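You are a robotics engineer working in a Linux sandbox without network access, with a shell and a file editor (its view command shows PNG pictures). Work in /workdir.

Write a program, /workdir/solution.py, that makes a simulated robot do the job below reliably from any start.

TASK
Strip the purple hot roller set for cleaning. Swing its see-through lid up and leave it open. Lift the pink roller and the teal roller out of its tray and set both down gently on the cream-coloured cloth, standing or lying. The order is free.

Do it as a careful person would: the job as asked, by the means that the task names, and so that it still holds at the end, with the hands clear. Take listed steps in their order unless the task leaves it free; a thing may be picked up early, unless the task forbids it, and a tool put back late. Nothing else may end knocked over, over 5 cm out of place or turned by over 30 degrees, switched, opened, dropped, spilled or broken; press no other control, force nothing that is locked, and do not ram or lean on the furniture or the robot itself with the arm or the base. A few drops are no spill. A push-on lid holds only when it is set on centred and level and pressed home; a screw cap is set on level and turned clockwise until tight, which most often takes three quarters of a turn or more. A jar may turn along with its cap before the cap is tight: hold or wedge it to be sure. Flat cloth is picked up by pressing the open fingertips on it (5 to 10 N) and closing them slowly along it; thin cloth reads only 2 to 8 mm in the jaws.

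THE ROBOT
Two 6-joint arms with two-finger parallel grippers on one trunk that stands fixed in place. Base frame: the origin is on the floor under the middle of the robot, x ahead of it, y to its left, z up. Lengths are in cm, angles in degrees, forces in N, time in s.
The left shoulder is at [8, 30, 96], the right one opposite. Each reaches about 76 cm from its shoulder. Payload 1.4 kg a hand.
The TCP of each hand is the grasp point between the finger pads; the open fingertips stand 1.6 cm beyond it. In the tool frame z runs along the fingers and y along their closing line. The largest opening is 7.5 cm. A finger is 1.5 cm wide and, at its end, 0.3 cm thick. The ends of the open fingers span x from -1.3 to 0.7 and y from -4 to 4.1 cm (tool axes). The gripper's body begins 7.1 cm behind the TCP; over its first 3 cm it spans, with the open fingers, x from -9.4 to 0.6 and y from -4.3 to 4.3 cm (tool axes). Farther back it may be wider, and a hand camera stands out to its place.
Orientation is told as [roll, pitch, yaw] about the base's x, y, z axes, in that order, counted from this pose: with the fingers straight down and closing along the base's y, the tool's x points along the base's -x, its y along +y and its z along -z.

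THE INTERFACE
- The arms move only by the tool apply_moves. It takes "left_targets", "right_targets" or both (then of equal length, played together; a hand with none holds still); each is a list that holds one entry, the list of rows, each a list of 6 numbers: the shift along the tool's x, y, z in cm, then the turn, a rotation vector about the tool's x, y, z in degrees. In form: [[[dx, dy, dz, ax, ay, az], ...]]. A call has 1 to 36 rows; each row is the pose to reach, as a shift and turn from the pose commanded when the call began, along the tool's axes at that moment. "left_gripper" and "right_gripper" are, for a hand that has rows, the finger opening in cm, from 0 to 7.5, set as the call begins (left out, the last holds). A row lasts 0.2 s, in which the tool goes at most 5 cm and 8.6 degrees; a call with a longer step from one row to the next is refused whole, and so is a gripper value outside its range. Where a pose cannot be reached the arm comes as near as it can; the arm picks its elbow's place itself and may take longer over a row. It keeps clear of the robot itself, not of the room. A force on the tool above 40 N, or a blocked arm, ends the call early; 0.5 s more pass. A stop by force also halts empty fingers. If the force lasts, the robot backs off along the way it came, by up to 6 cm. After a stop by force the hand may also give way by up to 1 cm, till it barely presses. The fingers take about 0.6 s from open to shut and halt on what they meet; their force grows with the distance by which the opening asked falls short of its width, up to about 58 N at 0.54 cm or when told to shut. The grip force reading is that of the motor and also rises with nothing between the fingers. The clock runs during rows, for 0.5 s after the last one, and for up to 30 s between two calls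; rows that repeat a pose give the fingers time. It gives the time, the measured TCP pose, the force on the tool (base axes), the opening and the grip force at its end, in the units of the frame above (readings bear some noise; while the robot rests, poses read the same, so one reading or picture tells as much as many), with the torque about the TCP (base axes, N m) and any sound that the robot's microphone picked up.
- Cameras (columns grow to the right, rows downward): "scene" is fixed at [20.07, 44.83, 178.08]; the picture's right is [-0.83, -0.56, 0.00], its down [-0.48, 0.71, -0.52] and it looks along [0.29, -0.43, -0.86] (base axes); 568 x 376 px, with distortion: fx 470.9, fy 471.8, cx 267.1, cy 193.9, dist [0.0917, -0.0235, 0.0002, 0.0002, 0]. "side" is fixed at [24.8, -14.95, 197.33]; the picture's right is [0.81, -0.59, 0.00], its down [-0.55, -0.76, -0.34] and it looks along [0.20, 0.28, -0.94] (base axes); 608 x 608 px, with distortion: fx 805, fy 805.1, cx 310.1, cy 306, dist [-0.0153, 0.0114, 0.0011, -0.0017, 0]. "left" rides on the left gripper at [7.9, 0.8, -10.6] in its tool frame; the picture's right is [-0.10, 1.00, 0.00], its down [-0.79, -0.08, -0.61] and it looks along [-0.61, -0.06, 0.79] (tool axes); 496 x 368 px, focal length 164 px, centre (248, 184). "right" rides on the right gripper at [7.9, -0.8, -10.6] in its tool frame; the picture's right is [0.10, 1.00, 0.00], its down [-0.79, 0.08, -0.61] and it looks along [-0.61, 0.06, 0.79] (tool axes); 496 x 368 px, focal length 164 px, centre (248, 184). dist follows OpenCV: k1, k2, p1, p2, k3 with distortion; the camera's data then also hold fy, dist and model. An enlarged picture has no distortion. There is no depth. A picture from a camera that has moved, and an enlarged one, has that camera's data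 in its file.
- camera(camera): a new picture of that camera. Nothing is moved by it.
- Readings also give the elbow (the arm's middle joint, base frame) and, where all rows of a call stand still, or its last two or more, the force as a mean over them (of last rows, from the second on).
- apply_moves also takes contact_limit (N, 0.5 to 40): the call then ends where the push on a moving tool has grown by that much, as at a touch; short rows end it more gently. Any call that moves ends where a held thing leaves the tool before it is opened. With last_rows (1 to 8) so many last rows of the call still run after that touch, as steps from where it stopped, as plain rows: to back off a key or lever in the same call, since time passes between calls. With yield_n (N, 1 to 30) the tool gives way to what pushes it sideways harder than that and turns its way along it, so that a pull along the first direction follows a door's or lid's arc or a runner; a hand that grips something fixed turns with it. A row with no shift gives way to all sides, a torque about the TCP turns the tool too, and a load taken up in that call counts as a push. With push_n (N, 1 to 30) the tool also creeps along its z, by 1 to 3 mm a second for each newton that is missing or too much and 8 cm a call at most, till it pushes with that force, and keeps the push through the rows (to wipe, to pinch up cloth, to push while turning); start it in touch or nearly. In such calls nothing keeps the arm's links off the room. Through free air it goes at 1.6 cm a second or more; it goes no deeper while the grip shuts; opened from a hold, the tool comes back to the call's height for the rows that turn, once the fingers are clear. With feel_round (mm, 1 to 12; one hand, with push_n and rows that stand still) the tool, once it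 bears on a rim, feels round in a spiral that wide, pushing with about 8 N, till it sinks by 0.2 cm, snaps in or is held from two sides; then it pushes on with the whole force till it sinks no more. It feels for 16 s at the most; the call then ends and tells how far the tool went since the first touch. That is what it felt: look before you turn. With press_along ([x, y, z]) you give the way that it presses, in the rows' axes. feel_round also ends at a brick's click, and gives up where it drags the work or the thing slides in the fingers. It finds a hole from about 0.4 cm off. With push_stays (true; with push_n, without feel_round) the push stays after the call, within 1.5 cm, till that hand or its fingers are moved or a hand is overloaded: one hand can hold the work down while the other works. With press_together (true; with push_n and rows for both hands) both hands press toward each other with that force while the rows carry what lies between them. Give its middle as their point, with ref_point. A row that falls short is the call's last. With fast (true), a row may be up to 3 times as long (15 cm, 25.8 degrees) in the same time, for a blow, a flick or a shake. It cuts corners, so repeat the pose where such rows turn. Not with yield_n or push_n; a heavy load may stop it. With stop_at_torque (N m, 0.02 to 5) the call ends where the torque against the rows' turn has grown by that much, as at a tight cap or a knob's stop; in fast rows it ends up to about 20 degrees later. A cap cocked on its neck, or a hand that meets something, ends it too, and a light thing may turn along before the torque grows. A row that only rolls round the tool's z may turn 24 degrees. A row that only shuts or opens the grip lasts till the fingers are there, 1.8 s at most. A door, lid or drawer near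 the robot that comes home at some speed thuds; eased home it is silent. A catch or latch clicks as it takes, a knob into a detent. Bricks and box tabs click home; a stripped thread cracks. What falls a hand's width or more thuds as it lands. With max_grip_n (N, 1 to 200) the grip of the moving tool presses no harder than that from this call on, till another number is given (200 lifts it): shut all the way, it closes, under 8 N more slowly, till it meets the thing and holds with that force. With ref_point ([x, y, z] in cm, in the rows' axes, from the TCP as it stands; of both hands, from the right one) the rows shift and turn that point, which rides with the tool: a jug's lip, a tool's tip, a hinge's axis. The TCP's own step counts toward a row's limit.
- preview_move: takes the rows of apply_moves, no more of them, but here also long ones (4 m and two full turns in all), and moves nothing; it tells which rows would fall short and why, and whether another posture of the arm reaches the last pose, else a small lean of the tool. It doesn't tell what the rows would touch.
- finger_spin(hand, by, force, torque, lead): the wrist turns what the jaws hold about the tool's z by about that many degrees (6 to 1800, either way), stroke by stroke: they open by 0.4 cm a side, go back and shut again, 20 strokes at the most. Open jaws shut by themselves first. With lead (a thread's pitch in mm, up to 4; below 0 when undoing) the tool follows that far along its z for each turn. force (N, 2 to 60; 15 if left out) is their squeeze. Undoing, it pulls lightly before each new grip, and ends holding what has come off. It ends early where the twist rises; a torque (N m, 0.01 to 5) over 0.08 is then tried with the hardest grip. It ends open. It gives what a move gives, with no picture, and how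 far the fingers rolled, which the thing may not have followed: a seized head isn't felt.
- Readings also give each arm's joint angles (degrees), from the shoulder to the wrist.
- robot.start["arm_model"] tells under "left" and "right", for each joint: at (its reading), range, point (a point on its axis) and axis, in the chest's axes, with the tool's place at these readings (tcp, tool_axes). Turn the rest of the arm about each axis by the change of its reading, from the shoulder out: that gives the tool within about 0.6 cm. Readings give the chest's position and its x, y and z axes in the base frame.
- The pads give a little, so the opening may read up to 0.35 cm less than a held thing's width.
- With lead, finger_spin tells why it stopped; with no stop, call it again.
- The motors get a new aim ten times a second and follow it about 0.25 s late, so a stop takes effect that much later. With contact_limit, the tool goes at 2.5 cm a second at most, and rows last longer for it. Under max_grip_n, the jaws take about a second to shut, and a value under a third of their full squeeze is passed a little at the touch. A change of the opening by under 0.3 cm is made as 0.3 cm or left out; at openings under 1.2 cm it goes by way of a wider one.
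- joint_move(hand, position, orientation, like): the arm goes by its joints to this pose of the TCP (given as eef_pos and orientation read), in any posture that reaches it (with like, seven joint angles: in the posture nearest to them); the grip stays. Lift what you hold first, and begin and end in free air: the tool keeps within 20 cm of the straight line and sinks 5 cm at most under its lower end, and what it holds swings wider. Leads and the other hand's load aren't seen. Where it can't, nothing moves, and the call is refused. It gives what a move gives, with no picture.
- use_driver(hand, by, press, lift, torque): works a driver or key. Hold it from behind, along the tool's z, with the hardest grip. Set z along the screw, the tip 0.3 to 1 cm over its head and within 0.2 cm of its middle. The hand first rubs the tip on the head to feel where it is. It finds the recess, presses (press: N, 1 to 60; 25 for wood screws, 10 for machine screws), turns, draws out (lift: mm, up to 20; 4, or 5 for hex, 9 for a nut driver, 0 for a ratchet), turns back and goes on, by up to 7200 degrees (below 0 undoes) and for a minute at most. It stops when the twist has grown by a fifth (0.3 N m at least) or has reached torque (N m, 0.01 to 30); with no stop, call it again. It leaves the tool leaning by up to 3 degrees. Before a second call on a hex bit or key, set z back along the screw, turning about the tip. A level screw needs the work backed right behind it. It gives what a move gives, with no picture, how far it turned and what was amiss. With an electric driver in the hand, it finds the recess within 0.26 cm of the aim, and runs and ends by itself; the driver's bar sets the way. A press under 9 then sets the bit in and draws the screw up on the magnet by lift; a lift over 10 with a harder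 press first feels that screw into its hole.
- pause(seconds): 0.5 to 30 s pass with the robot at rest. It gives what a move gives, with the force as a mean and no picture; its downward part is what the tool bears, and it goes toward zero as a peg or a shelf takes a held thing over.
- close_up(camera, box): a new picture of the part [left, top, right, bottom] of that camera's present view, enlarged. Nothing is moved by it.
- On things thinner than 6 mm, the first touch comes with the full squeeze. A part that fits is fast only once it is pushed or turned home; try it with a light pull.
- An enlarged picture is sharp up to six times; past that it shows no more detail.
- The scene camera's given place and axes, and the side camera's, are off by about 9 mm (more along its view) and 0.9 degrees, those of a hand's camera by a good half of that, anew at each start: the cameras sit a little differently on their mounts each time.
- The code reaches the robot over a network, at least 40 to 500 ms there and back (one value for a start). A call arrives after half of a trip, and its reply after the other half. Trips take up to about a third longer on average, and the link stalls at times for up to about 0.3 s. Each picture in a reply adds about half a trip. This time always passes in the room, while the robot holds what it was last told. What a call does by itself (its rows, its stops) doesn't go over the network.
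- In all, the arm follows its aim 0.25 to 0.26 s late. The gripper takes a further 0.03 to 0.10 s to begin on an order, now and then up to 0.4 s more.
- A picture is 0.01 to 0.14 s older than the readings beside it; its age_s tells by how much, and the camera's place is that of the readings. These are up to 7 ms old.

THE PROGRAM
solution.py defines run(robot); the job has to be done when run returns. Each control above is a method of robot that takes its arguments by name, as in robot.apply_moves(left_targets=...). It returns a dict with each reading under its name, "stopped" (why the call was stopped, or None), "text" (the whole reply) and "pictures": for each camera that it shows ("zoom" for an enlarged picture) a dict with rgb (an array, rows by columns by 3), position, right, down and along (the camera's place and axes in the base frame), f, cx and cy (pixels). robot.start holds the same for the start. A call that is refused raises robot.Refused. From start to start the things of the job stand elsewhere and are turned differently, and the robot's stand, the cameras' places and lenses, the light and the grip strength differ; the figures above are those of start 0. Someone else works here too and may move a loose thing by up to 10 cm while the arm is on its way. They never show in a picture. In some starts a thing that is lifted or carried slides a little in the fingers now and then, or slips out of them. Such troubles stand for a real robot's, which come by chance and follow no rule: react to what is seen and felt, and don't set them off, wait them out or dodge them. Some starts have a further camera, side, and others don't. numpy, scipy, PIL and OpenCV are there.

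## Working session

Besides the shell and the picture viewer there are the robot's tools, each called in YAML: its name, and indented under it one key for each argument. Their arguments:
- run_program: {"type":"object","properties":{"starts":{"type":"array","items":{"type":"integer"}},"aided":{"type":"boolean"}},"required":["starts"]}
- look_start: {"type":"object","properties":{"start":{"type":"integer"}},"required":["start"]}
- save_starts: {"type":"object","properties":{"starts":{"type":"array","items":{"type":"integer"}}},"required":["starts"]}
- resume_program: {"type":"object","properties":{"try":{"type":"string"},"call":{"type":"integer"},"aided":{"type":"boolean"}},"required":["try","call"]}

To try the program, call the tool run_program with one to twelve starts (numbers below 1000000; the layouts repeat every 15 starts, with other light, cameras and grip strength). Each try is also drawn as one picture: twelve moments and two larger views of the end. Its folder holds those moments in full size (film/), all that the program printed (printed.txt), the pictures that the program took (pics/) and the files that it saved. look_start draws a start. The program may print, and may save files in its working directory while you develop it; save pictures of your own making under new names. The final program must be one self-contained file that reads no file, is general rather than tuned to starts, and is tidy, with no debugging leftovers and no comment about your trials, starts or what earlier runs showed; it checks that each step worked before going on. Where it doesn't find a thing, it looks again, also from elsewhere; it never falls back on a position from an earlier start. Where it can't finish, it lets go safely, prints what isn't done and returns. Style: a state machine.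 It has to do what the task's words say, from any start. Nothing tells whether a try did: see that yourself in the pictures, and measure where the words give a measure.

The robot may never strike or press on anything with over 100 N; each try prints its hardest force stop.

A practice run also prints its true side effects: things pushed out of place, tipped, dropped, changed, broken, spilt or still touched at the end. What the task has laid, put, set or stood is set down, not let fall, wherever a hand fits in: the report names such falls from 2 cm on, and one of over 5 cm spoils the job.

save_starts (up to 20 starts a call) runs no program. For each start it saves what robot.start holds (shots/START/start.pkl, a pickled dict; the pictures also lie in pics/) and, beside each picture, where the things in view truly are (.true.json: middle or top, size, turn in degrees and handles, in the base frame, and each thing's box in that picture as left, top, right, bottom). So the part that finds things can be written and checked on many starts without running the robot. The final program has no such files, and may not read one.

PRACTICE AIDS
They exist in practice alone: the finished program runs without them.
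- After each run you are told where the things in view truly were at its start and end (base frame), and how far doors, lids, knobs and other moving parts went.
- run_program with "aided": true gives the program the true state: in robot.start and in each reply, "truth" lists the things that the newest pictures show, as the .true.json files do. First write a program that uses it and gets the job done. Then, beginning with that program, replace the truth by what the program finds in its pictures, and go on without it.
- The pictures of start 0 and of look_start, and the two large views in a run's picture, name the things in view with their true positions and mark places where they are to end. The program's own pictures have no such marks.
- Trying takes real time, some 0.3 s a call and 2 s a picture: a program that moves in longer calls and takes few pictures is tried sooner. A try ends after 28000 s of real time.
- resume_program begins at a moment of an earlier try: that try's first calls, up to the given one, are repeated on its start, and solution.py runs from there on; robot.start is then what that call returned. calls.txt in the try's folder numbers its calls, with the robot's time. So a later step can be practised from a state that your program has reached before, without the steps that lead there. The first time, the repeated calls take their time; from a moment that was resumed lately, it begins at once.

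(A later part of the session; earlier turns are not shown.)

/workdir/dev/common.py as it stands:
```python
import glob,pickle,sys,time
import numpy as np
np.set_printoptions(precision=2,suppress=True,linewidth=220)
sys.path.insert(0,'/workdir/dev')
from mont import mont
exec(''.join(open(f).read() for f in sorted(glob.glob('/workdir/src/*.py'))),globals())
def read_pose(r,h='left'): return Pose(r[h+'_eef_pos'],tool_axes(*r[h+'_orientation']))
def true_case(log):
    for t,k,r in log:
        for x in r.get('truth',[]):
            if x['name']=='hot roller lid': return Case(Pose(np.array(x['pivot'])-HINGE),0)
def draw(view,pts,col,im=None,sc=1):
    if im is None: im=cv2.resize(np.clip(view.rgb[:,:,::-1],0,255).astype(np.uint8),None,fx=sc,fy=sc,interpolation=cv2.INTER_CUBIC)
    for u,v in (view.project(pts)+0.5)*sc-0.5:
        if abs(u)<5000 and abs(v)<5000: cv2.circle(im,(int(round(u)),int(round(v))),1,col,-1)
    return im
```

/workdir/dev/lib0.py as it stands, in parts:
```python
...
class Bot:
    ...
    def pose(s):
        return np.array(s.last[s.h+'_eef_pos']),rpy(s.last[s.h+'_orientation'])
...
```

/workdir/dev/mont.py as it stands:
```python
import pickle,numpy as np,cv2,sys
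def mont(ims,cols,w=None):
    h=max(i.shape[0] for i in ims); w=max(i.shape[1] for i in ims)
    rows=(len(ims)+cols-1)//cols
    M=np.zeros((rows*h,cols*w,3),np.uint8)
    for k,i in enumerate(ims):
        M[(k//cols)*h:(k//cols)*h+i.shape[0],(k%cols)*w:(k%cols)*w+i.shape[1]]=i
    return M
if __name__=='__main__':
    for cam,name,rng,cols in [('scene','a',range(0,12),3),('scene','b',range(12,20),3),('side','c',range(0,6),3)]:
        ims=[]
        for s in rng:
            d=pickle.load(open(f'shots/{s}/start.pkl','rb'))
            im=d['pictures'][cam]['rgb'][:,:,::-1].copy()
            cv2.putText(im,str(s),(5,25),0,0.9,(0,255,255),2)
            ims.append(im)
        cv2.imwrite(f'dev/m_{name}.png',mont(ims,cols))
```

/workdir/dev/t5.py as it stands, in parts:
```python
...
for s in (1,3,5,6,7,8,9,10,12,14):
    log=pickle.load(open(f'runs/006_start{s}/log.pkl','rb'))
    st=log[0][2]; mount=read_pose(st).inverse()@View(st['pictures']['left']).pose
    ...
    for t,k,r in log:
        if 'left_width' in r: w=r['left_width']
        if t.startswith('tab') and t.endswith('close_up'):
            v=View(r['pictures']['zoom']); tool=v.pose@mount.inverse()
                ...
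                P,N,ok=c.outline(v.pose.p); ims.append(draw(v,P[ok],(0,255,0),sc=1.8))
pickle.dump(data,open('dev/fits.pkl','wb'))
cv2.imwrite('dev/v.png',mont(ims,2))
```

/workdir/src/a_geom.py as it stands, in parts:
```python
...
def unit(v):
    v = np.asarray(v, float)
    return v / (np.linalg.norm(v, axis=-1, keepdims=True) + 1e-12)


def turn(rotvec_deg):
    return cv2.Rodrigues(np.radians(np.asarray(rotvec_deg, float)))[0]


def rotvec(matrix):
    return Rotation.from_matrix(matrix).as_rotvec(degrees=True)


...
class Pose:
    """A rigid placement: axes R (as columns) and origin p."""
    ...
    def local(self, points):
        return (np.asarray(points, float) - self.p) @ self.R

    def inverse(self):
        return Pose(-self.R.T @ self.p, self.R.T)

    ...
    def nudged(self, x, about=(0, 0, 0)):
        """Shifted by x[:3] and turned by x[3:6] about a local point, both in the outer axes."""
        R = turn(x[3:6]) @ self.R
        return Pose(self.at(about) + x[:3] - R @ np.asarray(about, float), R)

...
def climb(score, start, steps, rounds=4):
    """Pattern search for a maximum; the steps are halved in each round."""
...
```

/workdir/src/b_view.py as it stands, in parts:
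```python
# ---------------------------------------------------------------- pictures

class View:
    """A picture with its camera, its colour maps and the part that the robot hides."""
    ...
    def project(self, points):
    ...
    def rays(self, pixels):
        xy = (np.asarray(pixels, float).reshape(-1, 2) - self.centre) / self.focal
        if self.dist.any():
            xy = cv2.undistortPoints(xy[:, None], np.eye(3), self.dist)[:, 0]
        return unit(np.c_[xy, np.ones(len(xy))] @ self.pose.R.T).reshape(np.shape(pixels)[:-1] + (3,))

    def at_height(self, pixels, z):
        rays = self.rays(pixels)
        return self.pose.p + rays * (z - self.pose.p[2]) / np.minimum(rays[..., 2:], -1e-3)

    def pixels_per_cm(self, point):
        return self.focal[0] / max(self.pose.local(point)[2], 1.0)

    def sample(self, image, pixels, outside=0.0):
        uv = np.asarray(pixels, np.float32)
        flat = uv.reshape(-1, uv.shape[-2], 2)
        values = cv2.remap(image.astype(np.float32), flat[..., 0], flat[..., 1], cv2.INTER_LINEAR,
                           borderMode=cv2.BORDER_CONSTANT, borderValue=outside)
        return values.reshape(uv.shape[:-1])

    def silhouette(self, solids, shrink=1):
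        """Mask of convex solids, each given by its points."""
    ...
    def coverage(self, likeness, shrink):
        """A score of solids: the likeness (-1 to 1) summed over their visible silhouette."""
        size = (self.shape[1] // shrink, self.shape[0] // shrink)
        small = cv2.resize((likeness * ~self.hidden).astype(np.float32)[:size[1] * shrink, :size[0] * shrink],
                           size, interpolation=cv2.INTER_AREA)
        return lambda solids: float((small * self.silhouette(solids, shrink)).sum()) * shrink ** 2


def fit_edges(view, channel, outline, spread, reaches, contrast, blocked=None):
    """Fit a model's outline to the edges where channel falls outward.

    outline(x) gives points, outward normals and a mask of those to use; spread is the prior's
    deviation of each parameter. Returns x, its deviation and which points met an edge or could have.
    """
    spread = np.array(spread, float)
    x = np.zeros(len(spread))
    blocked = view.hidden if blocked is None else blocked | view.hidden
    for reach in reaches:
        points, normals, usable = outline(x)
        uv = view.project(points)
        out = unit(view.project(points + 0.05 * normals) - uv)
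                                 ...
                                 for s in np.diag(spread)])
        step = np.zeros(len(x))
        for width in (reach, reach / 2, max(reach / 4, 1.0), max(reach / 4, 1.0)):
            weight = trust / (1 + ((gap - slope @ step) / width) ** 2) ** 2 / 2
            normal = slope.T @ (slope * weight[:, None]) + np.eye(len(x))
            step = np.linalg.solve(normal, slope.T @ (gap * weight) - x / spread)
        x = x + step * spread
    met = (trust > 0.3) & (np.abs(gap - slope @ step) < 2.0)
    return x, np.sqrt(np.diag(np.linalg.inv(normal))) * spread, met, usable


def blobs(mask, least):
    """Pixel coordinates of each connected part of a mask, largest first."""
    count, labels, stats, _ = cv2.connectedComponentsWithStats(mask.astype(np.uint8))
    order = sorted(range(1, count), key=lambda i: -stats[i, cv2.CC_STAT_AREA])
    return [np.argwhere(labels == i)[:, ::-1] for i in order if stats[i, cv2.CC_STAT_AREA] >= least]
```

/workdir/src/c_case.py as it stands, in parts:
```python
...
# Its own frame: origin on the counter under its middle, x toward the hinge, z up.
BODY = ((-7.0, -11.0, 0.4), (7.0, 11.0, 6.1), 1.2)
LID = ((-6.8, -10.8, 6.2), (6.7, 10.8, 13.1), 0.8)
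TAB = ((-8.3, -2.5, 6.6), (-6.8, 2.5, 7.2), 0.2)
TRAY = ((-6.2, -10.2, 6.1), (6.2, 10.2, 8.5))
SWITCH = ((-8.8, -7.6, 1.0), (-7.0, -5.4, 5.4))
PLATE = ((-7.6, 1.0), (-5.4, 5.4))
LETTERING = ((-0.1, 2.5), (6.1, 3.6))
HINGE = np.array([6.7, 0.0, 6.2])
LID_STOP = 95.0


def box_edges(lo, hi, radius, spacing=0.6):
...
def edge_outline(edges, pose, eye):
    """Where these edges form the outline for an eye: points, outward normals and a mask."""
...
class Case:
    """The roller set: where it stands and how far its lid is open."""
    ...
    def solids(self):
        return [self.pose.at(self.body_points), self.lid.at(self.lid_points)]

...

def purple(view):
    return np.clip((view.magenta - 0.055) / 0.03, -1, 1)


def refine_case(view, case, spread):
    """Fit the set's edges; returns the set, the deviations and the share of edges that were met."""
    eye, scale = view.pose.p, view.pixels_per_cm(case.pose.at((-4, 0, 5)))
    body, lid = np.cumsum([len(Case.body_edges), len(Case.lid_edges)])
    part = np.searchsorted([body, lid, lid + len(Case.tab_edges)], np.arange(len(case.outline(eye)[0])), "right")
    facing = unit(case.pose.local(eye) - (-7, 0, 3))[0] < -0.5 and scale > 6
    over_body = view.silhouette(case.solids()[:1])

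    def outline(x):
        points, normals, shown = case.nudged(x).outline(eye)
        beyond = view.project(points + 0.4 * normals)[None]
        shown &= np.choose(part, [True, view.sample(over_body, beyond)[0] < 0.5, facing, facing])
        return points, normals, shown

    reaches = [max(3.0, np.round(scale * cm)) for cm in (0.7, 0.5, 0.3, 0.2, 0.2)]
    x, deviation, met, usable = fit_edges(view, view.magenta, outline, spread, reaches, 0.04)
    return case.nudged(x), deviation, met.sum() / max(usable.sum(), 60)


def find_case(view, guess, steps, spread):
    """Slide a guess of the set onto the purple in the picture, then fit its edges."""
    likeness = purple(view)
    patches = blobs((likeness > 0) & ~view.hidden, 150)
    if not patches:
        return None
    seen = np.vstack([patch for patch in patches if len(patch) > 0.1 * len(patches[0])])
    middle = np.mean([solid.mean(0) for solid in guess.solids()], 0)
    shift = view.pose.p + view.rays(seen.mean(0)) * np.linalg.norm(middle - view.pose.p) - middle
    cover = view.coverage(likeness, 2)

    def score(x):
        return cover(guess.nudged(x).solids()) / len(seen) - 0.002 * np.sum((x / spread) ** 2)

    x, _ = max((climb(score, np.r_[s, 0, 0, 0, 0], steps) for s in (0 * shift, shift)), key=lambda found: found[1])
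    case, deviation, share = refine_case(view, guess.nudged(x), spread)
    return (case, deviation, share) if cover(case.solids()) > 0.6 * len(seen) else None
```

View /workdir/dev/v.png

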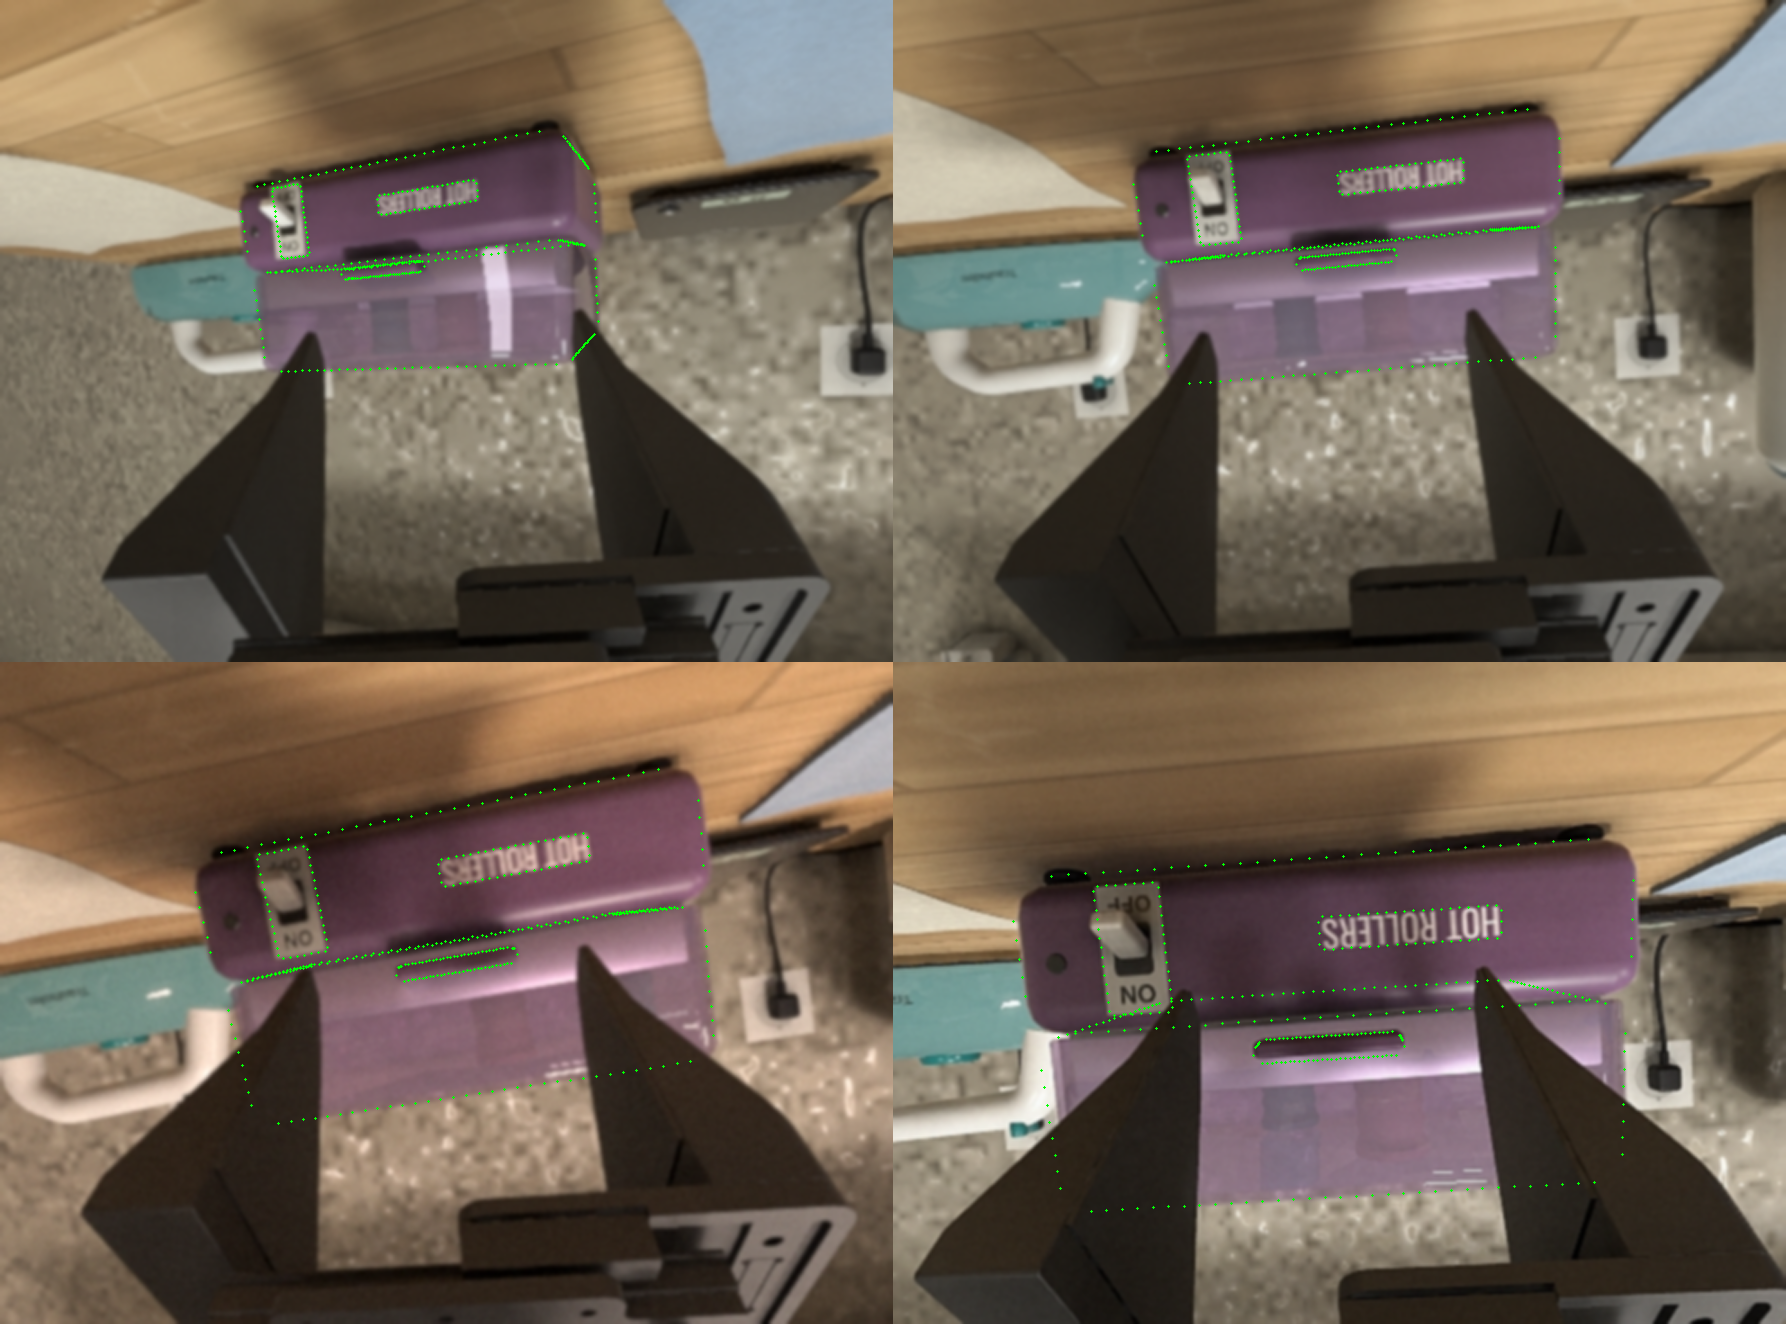

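```bash
cd /workdir; cat > dev/calib.py <<'EOF'
from common import *
data=pickle.load(open('dev/fits.pkl','rb'))
names='bz0 bz1 br by lx ly lz1 lr tx ty tz0 tz1 py0 py1 pz0 pz1 ly0 ly1 lz0 lz1_ bias px'.split()
g0=np.array([0.6,6.1,1.2,11,-6.7,10.6,13.0,0.6,-8.3,2.5,6.6,7.2,-7.6,-5.4,1.0,5.4,-0.1,6.1,2.5,3.6,0.0,-7.05])
gs=np.array([.5,.5,.5,.01,.3,.5,.5,.4,.2,.01,.05,.2,.5,.5,.5,.5,.5,.5,.5,.5,1,.1])
def be(lo,hi,r,counts):
    lo,hi,rows=np.array(lo)+r,np.array(hi)-r,[]
    for (i,j,k),count in zip(((0,1,2),(1,2,0),(2,0,1)),counts):
        for t,sj,sk in itertools.product((np.arange(count)+0.5)/count,(-1,1),(-1,1)):
            p=np.where([(a==j and sj>0) or (a==k and sk>0) for a in range(3)],hi,lo); p[i]+=t*(hi[i]-lo[i])
            rows.append(np.r_[p,np.eye(3)[i],sj*np.eye(3)[j],sk*np.eye(3)[k],r])
    return np.array(rows)
def me(lo,hi,counts,x):
    rows=[]
    for i in (0,1):
        for t,(level,sign) in itertools.product((np.arange(counts[i])+0.5)/counts[i],((lo,1),(hi,-1))):
            p=np.r_[x,level]; p[1+i]=lo[i]+t*(hi[i]-lo[i]); rows.append(np.r_[p,np.eye(3)[1+i],np.tile(sign*np.eye(3)[2-i],2),0.])
    return np.array(rows)
def model(g):
    d=dict(zip(names,g))
    parts=[be((-7,-d['by'],d['bz0']),(7,d['by'],d['bz1']),d['br'],(16,32,8)),be((d['lx'],-d['ly'],6.2),(6.7,d['ly'],d['lz1']),d['lr'],(16,32,10)),
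      be((d['tx'],-d['ty'],d['tz0']),(-6.7,d['ty'],d['tz1']),0.25,(2,20,1)),me((d['py0'],d['pz0']),(d['py1'],d['pz1']),(7,14),d['px']),me((d['ly0'],d['lz0']),(d['ly1'],d['lz1_']),(20,3),-7.0)]
    return np.vstack(parts),np.concatenate([[i]*len(p) for i,p in enumerate(parts)])
V=[];P=[]
for pic,hid,p,R in data:
    v=View(pic); v.hidden=hid; V.append(v); P.append(Pose(p,R))
g=g0.copy()
for it,reach in enumerate((6,5,4,3,3,3,3)):
    E,part=model(g); Es=[model(g+0.01*np.eye(len(g))[i])[0] for i in range(len(g))]
    rowsJ=[];rowsr=[];rowsw=[];stats=[]
    N=len(g)+6*len(V); H=np.zeros((N,N)); b=np.zeros(N)
    for n,(v,ps) in enumerate(zip(V,P)):
        pts,nrm,ok=edge_outline(E,ps,v.pose.p)
        top=(part==0)&(E[:,2]>4.0)&(E[:,5]==0); low=(part==1)&(E[:,2]<7.2)&(E[:,5]==0)
        ok=ok&~top&~low
        uv=v.project(pts); out=unit(v.project(pts+.05*nrm)-uv)
        offs=np.arange(-reach-2.,reach+2.1,.5); lines=uv[:,None]+offs[:,None]*out[:,None]; side=out[:,None,::-1]*[1,-1]
        prof=np.mean([v.sample(v.magenta,lines+k*side) for k in(-1.5,0,1.5)],0)
        clear=(v.sample(v.hidden,lines,1.)<.01).all(1)
        fall=prof[:,1:-7]-prof[:,7:-1]; offs=offs[4:-4]
        pk=fall.argmax(1); st=fall.max(1); mass=np.maximum(fall-.6*st[:,None],0)*(abs(offs-offs[pk,None])<=1.5)+1e-9
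        gap=(mass*offs).sum(1)/mass.sum(1)-g[-2]
        w=ok*clear*np.clip(st/.04-.4,0,1)/(1+(gap/max(reach/3,1))**2)**2
        J=np.zeros((len(E),N))
        for i in range(len(g)): J[:,i]=((v.project(edge_outline(Es[i],ps,v.pose.p)[0])-uv)*out).sum(1)/.01
        J[:,len(g)-2]=1
        for i in range(6): J[:,len(g)+6*n+i]=((v.project(edge_outline(E,ps.nudged(.01*np.eye(6)[i],(-4,0,5)),v.pose.p)[0])-uv)*out).sum(1)/.01
        H+=J.T@(J*w[:,None]); b+=J.T@(gap*w)
        stats.append([[ (w*(part==k)).sum(),(w*(part==k)*gap**2).sum(),(ok*clear*(part==k)).sum()] for k in range(5)])
    for i in range(len(g)): H[i,i]+=1/gs[i]**2; b[i]+=(g0[i]-g[i])/gs[i]**2
    H[len(g):,len(g):]+=np.eye(N-len(g))*0.01
    x=np.linalg.solve(H,b); g=g+x[:len(g)]
    P=[ps.nudged(x[len(g)+6*n:][:6],(-4,0,5)) for n,ps in enumerate(P)]
    S=np.sum(stats,0); print(it,'rms',np.sqrt(S[:,1]/S[:,0]),'share',S[:,0]/S[:,2])
sd=np.sqrt(np.diag(np.linalg.inv(H)))
print({n:(round(a,2),round(s,2)) for n,a,s in zip(names,g.tolist(),sd.tolist())})
i=0
for s in (1,3,5,6,7,8,9,10,12,14):
    log=pickle.load(open(f'runs/006_start{s}/log.pkl','rb'))
    st=log[0][2]; mount=read_pose(st).inverse()@View(st['pictures']['left']).pose; tc=true_case(log); o=[]
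    for k in range(5):
        tool=V[i].pose@mount.inverse(); tt=tc.pose@P[i].inverse()@tool; o.append(np.r_[tt.p-tool.p,rotvec(tool.R.T@tt.R)]); i+=1
    o=np.array(o); print(s,'dx',o[:,0],'dz',o[:,2],'ry',np.round(o[:,4],1))
EOF
python3 dev/calib.py
```

```text
0 rms [1.38 0.87 0.88 0.89 0.52] share [0.31 0.62 0.46 0.54 0.84]
1 rms [0.61 0.38 0.59 0.43 0.34] share [0.63 0.86 0.59 0.73 0.89]
2 rms [0.42 0.23 0.38 0.31 0.31] share [0.68 0.9  0.65 0.75 0.87]
3 rms [0.44 0.22 0.31 0.27 0.29] share [0.34 0.87 0.62 0.72 0.82]
4 rms [0.44 0.22 0.32 0.27 0.29] share [0.35 0.86 0.62 0.73 0.82]
5 rms [0.43 0.23 0.32 0.27 0.29] share [0.35 0.86 0.62 0.73 0.82]
6 rms [0.43 0.24 0.32 0.27 0.29] share [0.36 0.85 0.62 0.73 0.82]
{'bz0': (0.71, 0.05), 'bz1': (4.87, 0.05), 'br': (0.89, 0.03), 'by': (11.0, 0.01), 'lx': (-6.5, 0.04), 'ly': (10.5, 0.02), 'lz1': (12.87, 0.05), 'lr': (0.51, 0.07), 'tx': (-8.3, 0.04), 'ty': (2.51, 0.01), 'tz0': (6.63, 0.05), 'tz1': (7.21, 0.05), 'py0': (-7.72, 0.02), 'py1': (-5.47, 0.01), 'pz0': (0.98, 0.05), 'pz1': (5.43, 0.05), 'ly0': (0.04, 0.01), 'ly1': (6.03, 0.01), 'lz0': (2.68, 0.05), 'lz1_': (3.67, 0.05), 'bias': (-0.84, 0.07), 'px': (-7.12, 0.03)}
1 dx [-2.02 -1.99 -2.09 -2.04 -2.03] dz [-0.78 -0.85 -0.88 -0.83 -0.83] ry [0.3 1.  0.8 1.2 1.2]
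3 dx [-0.42 -0.49 -0.46 -0.44 -0.49] dz [0.9  0.61 0.62 0.54 0.54] ry [-2.6 -0.9 -0.6 -1.6 -1.7]
5 dx [ 0.03  0.18 -0.04 -0.06 -0.07] dz [-1.49 -0.83 -0.94 -1.05 -1.06] ry [3.1 1.5 1.6 1.7 1.7]
6 dx [-0.56 -0.53 -0.58 -0.59 -0.56] dz [0.66 0.77 0.75 0.61 0.64] ry [-0.6 -0.2 -0.1 -0.9 -0.8]
7 dx [-0.97 -1.3  -1.35 -1.41 -1.38] dz [0.49 0.7  0.69 0.48 0.48] ry [ 0.3 -0.8 -0.2 -1.1 -1.1]
8 dx [0.35 0.56 0.34 0.36 0.39] dz [-1.18 -1.01 -1.11 -1.15 -1.18] ry [2.6 2.  1.7 1.6 1.7]
9 dx [-1.18 -1.34 -1.41 -1.39 -1.38] dz [ 0.05  0.07  0.01 -0.08 -0.09] ry [-0.8 -0.2 -0.4 -1.1 -1.1]
10 dx [-0.71 -0.82 -0.94 -0.9  -0.92] dz [-0.62 -0.47 -0.5  -0.53 -0.53] ry [0.6 0.5 0.4 0.7 0.6]
12 dx [-0.95 -1.16 -1.2  -1.22 -1.23] dz [1.43 1.25 1.32 1.17 1.18] ry [-3.8 -2.4 -2.1 -3.2 -3.3]
14 dx [-0.65 -0.5  -0.61 -0.62 -0.63] dz [-0.5  -0.39 -0.35 -0.45 -0.46] ry [1.4 0.5 0.7 0.2 0.3]
```

```bash
cd /workdir; python3 - <<'EOF'
s=open('dev/calib.py').read()
s=s.replace("top=(part==0)&(E[:,2]>4.0)&(E[:,5]==0); low=(part==1)&(E[:,2]<7.2)&(E[:,5]==0)","zn=E[:,8]+E[:,11]; top=(part==0)&(zn>0); low=(part==1)&(zn<0)")
s=s.replace("gs=np.array([.5,.5,.5,.01,.3,","gs=np.array([.5,.01,.5,.01,.3,")
s=s.replace("g0=np.array([0.6,6.1,1.2,11,-6.7,10.6,13.0,0.6,-8.3,2.5,6.6,7.2,-7.6,-5.4,1.0,5.4,-0.1,6.1,2.5,3.6,0.0,-7.05])","g0=np.array([0.6,6.1,1.2,11,-6.6,10.6,12.9,0.6,-8.3,2.5,6.6,7.2,-7.7,-5.4,1.0,5.4,-0.0,6.05,2.65,3.65,-0.5,-7.1])")
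s+="""
ims=[]
for n in (0,22,13,32):
    pts,nrm,ok=edge_outline(E,P[n],V[n].pose.p); ok&=~top&~low
    im=draw(V[n],pts[ok],(0,255,0),sc=2); ims.append(im[140:560,130:900])
cv2.imwrite('dev/v.png',mont(ims,2))
"""
open('dev/calib.py','w').write(s)
EOF
python3 dev/calib.py | tail -n 12
```

```text
6 rms [0.33 0.22 0.3  0.26 0.29] share [0.67 0.86 0.63 0.73 0.82]
{'bz0': (0.75, 0.04), 'bz1': (6.1, 0.01), 'br': (1.01, 0.04), 'by': (11.0, 0.01), 'lx': (-6.43, 0.05), 'ly': (10.48, 0.02), 'lz1': (12.9, 0.05), 'lr': (0.54, 0.07), 'tx': (-8.23, 0.04), 'ty': (2.5, 0.01), 'tz0': (6.68, 0.04), 'tz1': (7.27, 0.05), 'py0': (-7.69, 0.02), 'py1': (-5.45, 0.01), 'pz0': (1.04, 0.05), 'pz1': (5.48, 0.04), 'ly0': (0.04, 0.01), 'ly1': (6.0, 0.01), 'lz0': (2.75, 0.04), 'lz1_': (3.74, 0.04), 'bias': (-0.85, 0.07), 'px': (-7.09, 0.03)}
1 dx [-1.83 -1.78 -1.94 -1.92 -1.91] dz [-0.58 -0.62 -0.67 -0.8  -0.79] ry [0.9 1.7 1.6 1.1 1. ]
3 dx [-0.28 -0.33 -0.34 -0.3  -0.36] dz [0.98 0.7  0.62 0.64 0.64] ry [-2.4 -0.7 -0.9 -1.1 -1.3]
5 dx [0.2  0.34 0.1  0.05 0.05] dz [-1.32 -0.72 -0.84 -0.99 -0.99] ry [3.6 1.8 2.1 1.8 1.8]
6 dx [-0.43 -0.4  -0.47 -0.45 -0.43] dz [0.75 0.82 0.79 0.71 0.72] ry [-0.3 -0.1 -0.2 -0.4 -0.5]
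7 dx [-0.84 -1.13 -1.24 -1.26 -1.24] dz [0.58 0.82 0.7  0.6  0.58] ry [ 0.5 -0.5 -0.4 -0.5 -0.6]
8 dx [0.5  0.72 0.48 0.49 0.51] dz [-1.05 -0.89 -0.95 -1.07 -1.1 ] ry [3.  2.4 2.4 1.8 2. ]
9 dx [-1.03 -1.16 -1.26 -1.25 -1.24] dz [0.17 0.2  0.12 0.06 0.03] ry [-0.5  0.2 -0.  -0.4 -0.5]
10 dx [-0.56 -0.64 -0.79 -0.79 -0.81] dz [-0.51 -0.32 -0.35 -0.49 -0.5 ] ry [0.9 1.  1.  0.6 0.5]
12 dx [-0.81 -1.03 -1.09 -1.07 -1.08] dz [1.52 1.29 1.34 1.29 1.29] ry [-3.6 -2.3 -2.3 -2.6 -2.8]
14 dx [-0.5  -0.32 -0.47 -0.48 -0.49] dz [-0.4  -0.24 -0.25 -0.31 -0.35] ry [1.7 1.  1.  1.  0.9]
```

View /workdir/dev/v.png

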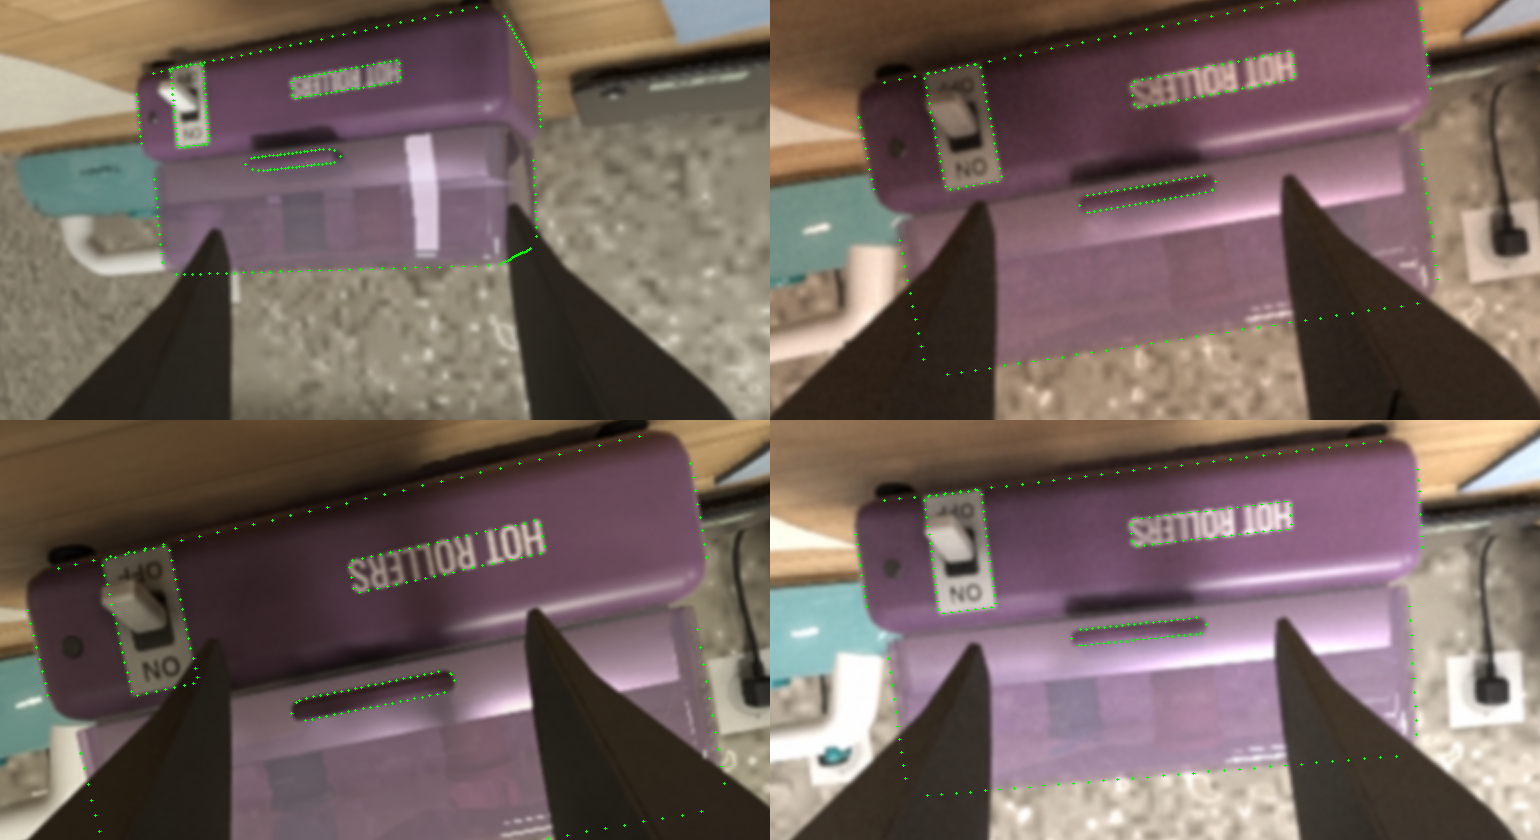

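```bash
cd /workdir; cat > dev/calibf.py <<'EOF'
from common import *
# joint fit of finger outline and mounts
pics=[]
for s in (1,3,5,6,7,8,9,10,12,14):
    log=pickle.load(open(f'runs/006_start{s}/log.pkl','rb'))
    st=log[0][2]; mount=read_pose(st).inverse()@View(st['pictures']['left']).pose
    for t,k,r in log:
        if 'left_width' in r: w=r['left_width']
        if t.endswith('close_up') and k['camera']=='left' and t[:5] in('park:','tab12','tabg:'):
            pics.append((('left',s),View(r['pictures']['zoom']),mount,w))
for s in range(20):
    st=pickle.load(open(f'shots/{s}/start.pkl','rb'))
    for h in('left','right'):
        v=View(st['pictures'][h]); pics.append(((h,s),v,read_pose(st,h).inverse()@v.pose,st[h+'_width']))
keys=sorted(set(p[0] for p in pics)); M={k:np.zeros(6) for k in keys}
ZS=np.array([1.6,0.6,-0.6,-1.6,-2.5,-3.4,-4.5,-5.6])
g0=np.r_[[-0.8,-1.6,-2.55,-3.3,-4.05,-4.9,-6.6,-9.0],[.3,.45,.7,1.1,1.6,2.05,2.6,2.8],0.7,0.0]
gs=np.r_[[.5]*8,[.3]*8,.01,.1]; gs[8]=.05
def edges(g,w):
    rows=[]
    for s in(-1,1):
        inner=np.vstack([[g[16],s*(w/2+g[17]),1.6],np.c_[g[:8],s*(w/2+g[17])+0*ZS,ZS]])
        outer=np.c_[g[16]+0*ZS,s*(w/2+g[17]+g[8:16]),ZS]
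        for line,sg in((inner,-s),(outer,s)):
            for a,b in zip(line[:-1],line[1:]):
                for t in(.15,.5,.85): rows.append(np.r_[a+t*(b-a),unit(b-a),0,sg,0,0,sg,0,0])
    return np.array(rows)
g=g0.copy()
for it,reach in enumerate((10,8,6,4,3,3,3)):
    N=len(g)+6*len(keys); H=np.zeros((N,N)); b=np.zeros(N); S=[]
    for key,v,mount,w in pics:
        k=v.focal[0]/295; rc=max(2,round(reach*k))
        ch=-np.log(v.light+10)
        def pr(g,m):
            tool=v.pose@mount.nudged(m).inverse(); return edge_outline(edges(g,w),tool,v.pose.p)
        pts,nrm,ok=pr(g,M[key]); uv=v.project(pts); out=unit(v.project(pts+.05*nrm)-uv)
        offs=np.arange(-rc-2.,rc+2.1,.5); lines=uv[:,None]+offs[:,None]*out[:,None]; side=out[:,None,::-1]*[1,-1]
        prof=np.mean([v.sample(np.sqrt(v.light)*-1,lines+q*side) for q in(-1,0,1)],0)
        clear=(v.sample(v.hidden,lines,1.)<.01).all(1)
        fall=prof[:,1:-7]-prof[:,7:-1]; offs=offs[4:-4]
        pk=fall.argmax(1); st=fall.max(1); mass=np.maximum(fall-.6*st[:,None],0)*(abs(offs-offs[pk,None])<=1.5)+1e-9
        gap=(mass*offs).sum(1)/mass.sum(1)
        wt=clear*np.clip(st/1.0-.4,0,1)/(1+(gap/max(rc/2,1))**2)**2
        J=np.zeros((len(pts),N)); n=keys.index(key)
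        for i in range(len(g)): J[:,i]=((v.project(pr(g+.01*np.eye(len(g))[i],M[key])[0])-uv)*out).sum(1)/.01
        for i in range(6): J[:,len(g)+6*n+i]=((v.project(pr(g,M[key]+.01*np.eye(6)[i])[0])-uv)*out).sum(1)/.01
        H+=J.T@(J*wt[:,None]); b+=J.T@(gap*wt); S.append([wt.sum(),(wt*gap**2).sum(),clear.sum()])
    sig=np.r_[gs,np.tile([.3,.3,.3,.5,.5,.5],len(keys))]; cur=np.r_[g-g0,np.concatenate([M[k] for k in keys])]
    x=np.linalg.solve(H+np.diag(1/sig**2),b-cur/sig**2); g=g+x[:len(g)]
    for n,k in enumerate(keys): M[k]=M[k]+x[len(g)+6*n:][:6]
    S=np.sum(S,0); print(it,np.sqrt(S[1]/S[0]),S[0]/S[2])
print(g[:8],g[8:16],g[16:]); A=np.array([M[k] for k in keys]); print(A[:20].mean(0),A[20:].mean(0),A.std(0),abs(A).max(0))
print(pics[0][2].p,pics[0][2].R)
ims=[]
for key,v,mount,w in (pics[0],pics[5],pics[13],pics[21]):
    pts=edge_outline(edges(g,w),v.pose@mount.nudged(M[key]).inverse(),v.pose.p)[0]
    ims.append(draw(v,pts,(0,255,0),sc=1.6)[200:])
cv2.imwrite('dev/v.png',mont(ims,2))
EOF
time python3 dev/calibf.py
```

```text
0 2.5651986415466537 0.29939633577989755
1 1.3031479922474556 0.47854734484978245
2 0.786236080134637 0.5564049572175639
3 0.5150515700712877 0.5572647485568061
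4 0.42106001434672036 0.575144095049816
5 0.3857848731974501 0.6127538761078759
6 0.34591658168506484 0.6472980928552077
[-0.53 -1.43 -2.31 -2.95 -3.54 -4.14 -4.93 -8.87] [0.16 0.36 0.55 0.83 1.23 1.6  2.08 2.48] [0.7  0.03]
[ 0.01  0.07 -0.19  0.02  0.12  0.12] [ 0.04 -0.   -0.11  0.01 -0.01  0.02] [0.27 0.24 0.45 0.24 0.25 0.25] [0.62 0.51 2.11 0.46 0.63 0.87]
[  7.64   0.75 -10.21] [[-0.1  -0.79 -0.61]
 [ 1.   -0.08 -0.06]
 [ 0.   -0.61  0.79]]
real	0m32.084s
user	1m0.259s
sys	0m0.695s
```

View /workdir/dev/v.png

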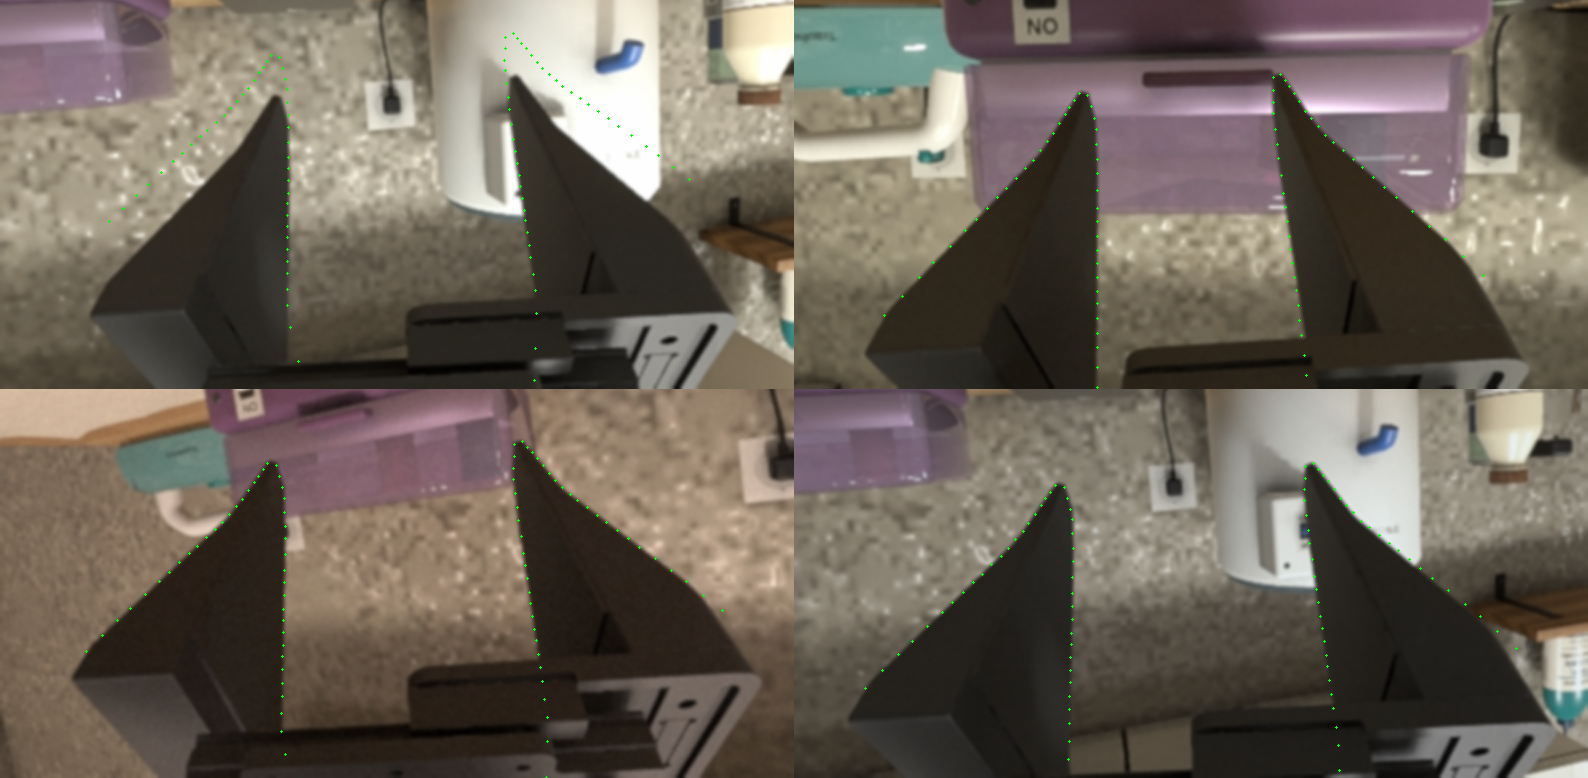

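```bash
cd /workdir; python3 - <<'EOF'
s=open('dev/calibf.py').read()
s=s.replace("g=g0.copy()\nfor it,reach in enumerate((10,8,6,4,3,3,3)):","""g0[:16]=[-0.6,-1.5,-2.4,-3.1,-3.7,-4.4,-5.5,-8.9,.2,.36,.55,.83,1.23,1.6,2.08,2.48]
g=g0.copy()
for key in keys:
    _,v,mount,w=[p for p in pics if p[0]==key][0]
    pts,nrm,_=edge_outline(edges(g,w),v.pose@mount.inverse(),v.pose.p)
    uv=v.project(pts); out=unit(v.project(pts+.05*nrm)-uv)*2
    S=np.array([(a,b,0) for a in np.arange(-1.2,1.21,.1) for b in np.arange(-1.2,1.21,.1)])
    U=v.project(pts[None]-(S@v.pose.R.T)[:,None]); o=v.sample(v.light,U+out,50); i=v.sample(v.light,U-out,50)
    sc=np.clip((o-i)/(o+i+10),-.2,.25).sum(1); M[key][:3]=mount.R@S[sc.argmax()]
for it,reach in enumerate((6,4,3,3,3,3)):""")
s=s.replace("print(pics[0][2].p,pics[0][2].R)","""G=np.array([[p for p in pics if p[0]==k][0][2].p for k in keys]); print('given',G[:20].mean(0),G[:20].std(0),'fitted',(G+A[:,:3])[:20].mean(0),(G+A[:,:3])[:20].std(0),(G+A[:,:3])[20:].mean(0),(G+A[:,:3])[20:].std(0))
GR=np.array([rotvec([p for p in pics if p[0]==k][0][2].R@pics[0][2].R.T) for k in keys[:20]]); print('rot',GR.std(0),(GR+A[:20,3:]).std(0))""")
open('dev/calibf.py','w').write(s)
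EOF
time python3 dev/calibf.py
```

```text
0 1.0195469110717919 0.5252170940447002
1 0.48346366685513553 0.6618033907326927
2 0.3299988240107371 0.7183138488245767
3 0.2994595172057425 0.737544895700698
4 0.2902736873353444 0.7431309341884997
5 0.28718469323951684 0.7451534893472193
[-0.58 -1.49 -2.35 -2.99 -3.58 -4.18 -4.96 -8.9 ] [0.09 0.31 0.5  0.75 1.15 1.52 1.99 2.41] [0.7  0.06]
[ 0.06  0.05 -0.22  0.    0.15  0.24] [ 0.12 -0.04 -0.18 -0.04 -0.03  0.04] [0.32 0.27 0.31 0.22 0.23 0.24] [0.96 0.61 0.92 0.47 0.72 0.9 ]
given [  7.92   0.79 -10.51] [0.08 0.06 0.07] fitted [  7.98   0.84 -10.73] [0.24 0.25 0.32] [  8.07  -0.83 -10.71] [0.34 0.26 0.3 ]
rot [0.05 0.07 0.05] [0.22 0.25 0.27]
real	0m30.315s
user	0m57.056s
sys	0m0.452s
```

```bash
cd /workdir; python3 - <<'EOF'
s=open('src/c_case.py').read()
s=s.replace("""BODY = ((-7.0, -11.0, 0.4), (7.0, 11.0, 6.1), 1.2)
LID = ((-6.8, -10.8, 6.2), (6.7, 10.8, 13.1), 0.8)
TAB = ((-8.3, -2.5, 6.6), (-6.8, 2.5, 7.2), 0.2)""","""BODY = ((-7.0, -11.0, 0.7), (7.0, 11.0, 6.1), 1.0)
LID = ((-6.5, -10.5, 6.2), (6.5, 10.5, 12.85), 0.5)
TAB = ((-8.3, -2.5, 6.6), (-6.5, 2.5, 7.2), 0.25)""")
s=s.replace("""PLATE = ((-7.6, 1.0), (-5.4, 5.4))
LETTERING = ((-0.1, 2.5), (6.1, 3.6))""","""PLATE = ((-7.7, 1.0), (-5.45, 5.4))
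LETTERING = ((0.05, 2.68), (6.0, 3.67))""")
i=s.index('def purple(view)')
s=s[:i]+'''def purple(view):
    return np.clip((view.magenta - 0.055) / 0.03, -1, 1)


def purple_pixels(view):
    patches = blobs((purple(view) > 0) & ~view.hidden, 150)
    return np.vstack([patch for patch in patches if len(patch) > 0.1 * len(patches[0])]) if patches else None


def refine_case(view, case, spread):
    """Fit the set's edges; returns the set and the share of its edges that were met."""
    eye, scale = view.pose.p, view.pixels_per_cm(case.pose.at((-4, 0, 5)))
    part = np.repeat(range(4), [len(e) for e in (Case.body_edges, Case.lid_edges, Case.tab_edges, Case.front_edges)])
    facing = unit(case.pose.local(eye) - (-7, 0, 3))[0] < -0.5 and scale > 6
    body, lid = (view.silhouette([solid]) for solid in case.solids())
    points, normals, shown = case.outline(eye)
    beyond = view.project(points + 0.7 * normals)[None]
    shown &= np.choose(part, [view.sample(lid, beyond)[0] < 0.5, view.sample(body, beyond)[0] < 0.5,
                              facing and case.angle < 20, facing])

    def outline(x):
        points, normals, _ = case.nudged(x).outline(eye)
        return points - normals * BLUR_SHIFT / scale, normals, shown

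    reaches = [max(3.0, np.round(scale * cm)) for cm in (0.7, 0.5, 0.3, 0.2, 0.2)]
    x, met, usable = fit_edges(view, view.magenta, outline, spread, reaches, 0.04)
    return case.nudged(x), met.sum() / max(usable.sum(), 60)


def match_case(view, guesses, spread):
    """Slide guesses of the set onto the purple in a picture and fit the best one's edges.

    spread tells how far its place, axes and lid angle may be off. Returns None unless it matches.
    """
    seen = purple_pixels(view)
    if seen is None:
        return None
    cover, spread = view.coverage(purple(view), 2), np.array(spread, float)
    steps = np.minimum(spread / 2, [1, 1, 1, 3, 3, 8, 10]) * (spread > 0.5)

    def slide(guess, shift):
        x, value = climb(lambda x: cover(guess.nudged(x).solids()) / len(seen) - 0.002 * np.sum((x / spread) ** 2),
                         np.r_[shift, 0, 0, 0, 0], steps)
        return value, guess.nudged(x)

    def onto_purple(guess):
        middle = np.mean([solid.mean(0) for solid in guess.solids()], 0)
        if spread[2] <= 0.5:
            return view.at_height(seen.mean(0), middle[2]) - middle
        return view.pose.p + view.rays(seen.mean(0)) * np.linalg.norm(middle - view.pose.p) - middle

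    slid = [slide(guess, shift) for guess in guesses for shift in (np.zeros(3), onto_purple(guess))]
    case, share = refine_case(view, max(slid, key=lambda found: found[0])[1], spread)
    case.quality = (share, cover(case.solids()) / len(seen))
    return case


'''
s=s.replace("LID_STOP = 95.0\n","LID_STOP = 95.0\nBLUR_SHIFT = 0.85\n")
open('src/c_case.py','w').write(s)
s=open('src/b_view.py').read()
s=s.replace("Returns x, its deviation and which points met an edge or could have.","Returns x and which points met an edge or could have.")
s=s.replace("return x, np.sqrt(np.diag(np.linalg.inv(normal))) * spread, met, usable","return x, met, usable")
open('src/b_view.py','w').write(s)
EOF
cat > dev/t6.py <<'EOF'
from common import *
import json
ims=[]
for s in range(20):
    st=pickle.load(open(f'shots/{s}/start.pkl','rb'))
    T=[t for f in glob.glob(f'shots/{s}/pics/*.true.json') for t in json.load(open(f))['things']]
    c=np.array([t for t in T if t['name']=='hot roller set'][0]['centre'])
    o=[]
    for cam in('scene','side'):
        v=View(st['pictures'][cam]); t0=time.time()
        seen=purple_pixels(v); p=v.at_height(seen.mean(0),97)-7*UP
        f=match_case(v,[Case(Pose(p,turn([0,0,y])),0) for y in(-40,0,40)],[8,8,.5,.5,.5,30,.5])
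        o.append('%s %s yaw %.1f q %s %.1fs'%(cam,f.pose.p-[c[0],c[1],90],f.yaw,np.array(f.quality),time.time()-t0))
        if s in(1,3,7,12,15,18) :
            P,N,ok=f.outline(v.pose.p); im=draw(v,P[ok],(0,255,0),sc=2); u=(v.project(f.pose.at([0,0,6]))*2).astype(int)
            ims.append(cv2.copyMakeBorder(im,300,300,300,300,0)[u[1]+70:u[1]+530,u[0]+70:u[0]+530][::1,::1])
    print(s,*o)
cv2.imwrite('dev/v.png',cv2.resize(mont(ims,4),None,fx=.75,fy=.75,interpolation=cv2.INTER_AREA))
EOF
python3 dev/t6.py
```

```text
0 scene [ 0.1   0.52 -0.02] yaw 1.1 q [0.78 0.79] 0.3s side [ 1.15 -0.87 -0.38] yaw -0.4 q [0.93 0.85] 0.3s
1 scene [ 1.16 -0.02  1.24] yaw 1.0 q [0.9  0.87] 0.3s side [-0.43 -0.21  1.24] yaw -0.3 q [0.61 0.85] 0.3s
2 scene [-0.14 -2.06  0.69] yaw -1.0 q [0.78 0.78] 0.3s side [-1.63 -1.25  0.77] yaw 0.2 q [0.95 0.85] 0.3s
3 scene [2.23 1.08 0.71] yaw -0.2 q [0.96 0.88] 0.3s side [0.07 0.22 0.11] yaw -0.1 q [0.75 0.91] 0.3s
4 scene [0.93 1.17 0.06] yaw -0.6 q [0.92 0.93] 0.3s side [ 0.85  0.64 -1.05] yaw 0.0 q [0.84 0.89] 0.3s
5 scene [-1.25  0.51 -0.18] yaw -0.1 q [0.76 0.84] 0.3s side [ 0.39 -0.05  0.53] yaw -0.3 q [0.98 0.9 ] 0.3s
6 scene [ 0.6  -0.16 -0.25] yaw -1.0 q [0.73 0.84] 0.3s side [ 0.34 -0.21 -0.07] yaw -0.2 q [0.96 0.89] 0.3sTraceback (most recent call last):
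  File "/workdir/dev/t6.py", line 7, in <module>
    c=np.array([t for t in T if t['name']=='hot roller set'][0]['centre'])
               ~~~~~~~~~~~~~~~~~~~~~~~~~~~~~~~~~~~~~~~~~~~~~^^^
IndexError: list index out of range
```

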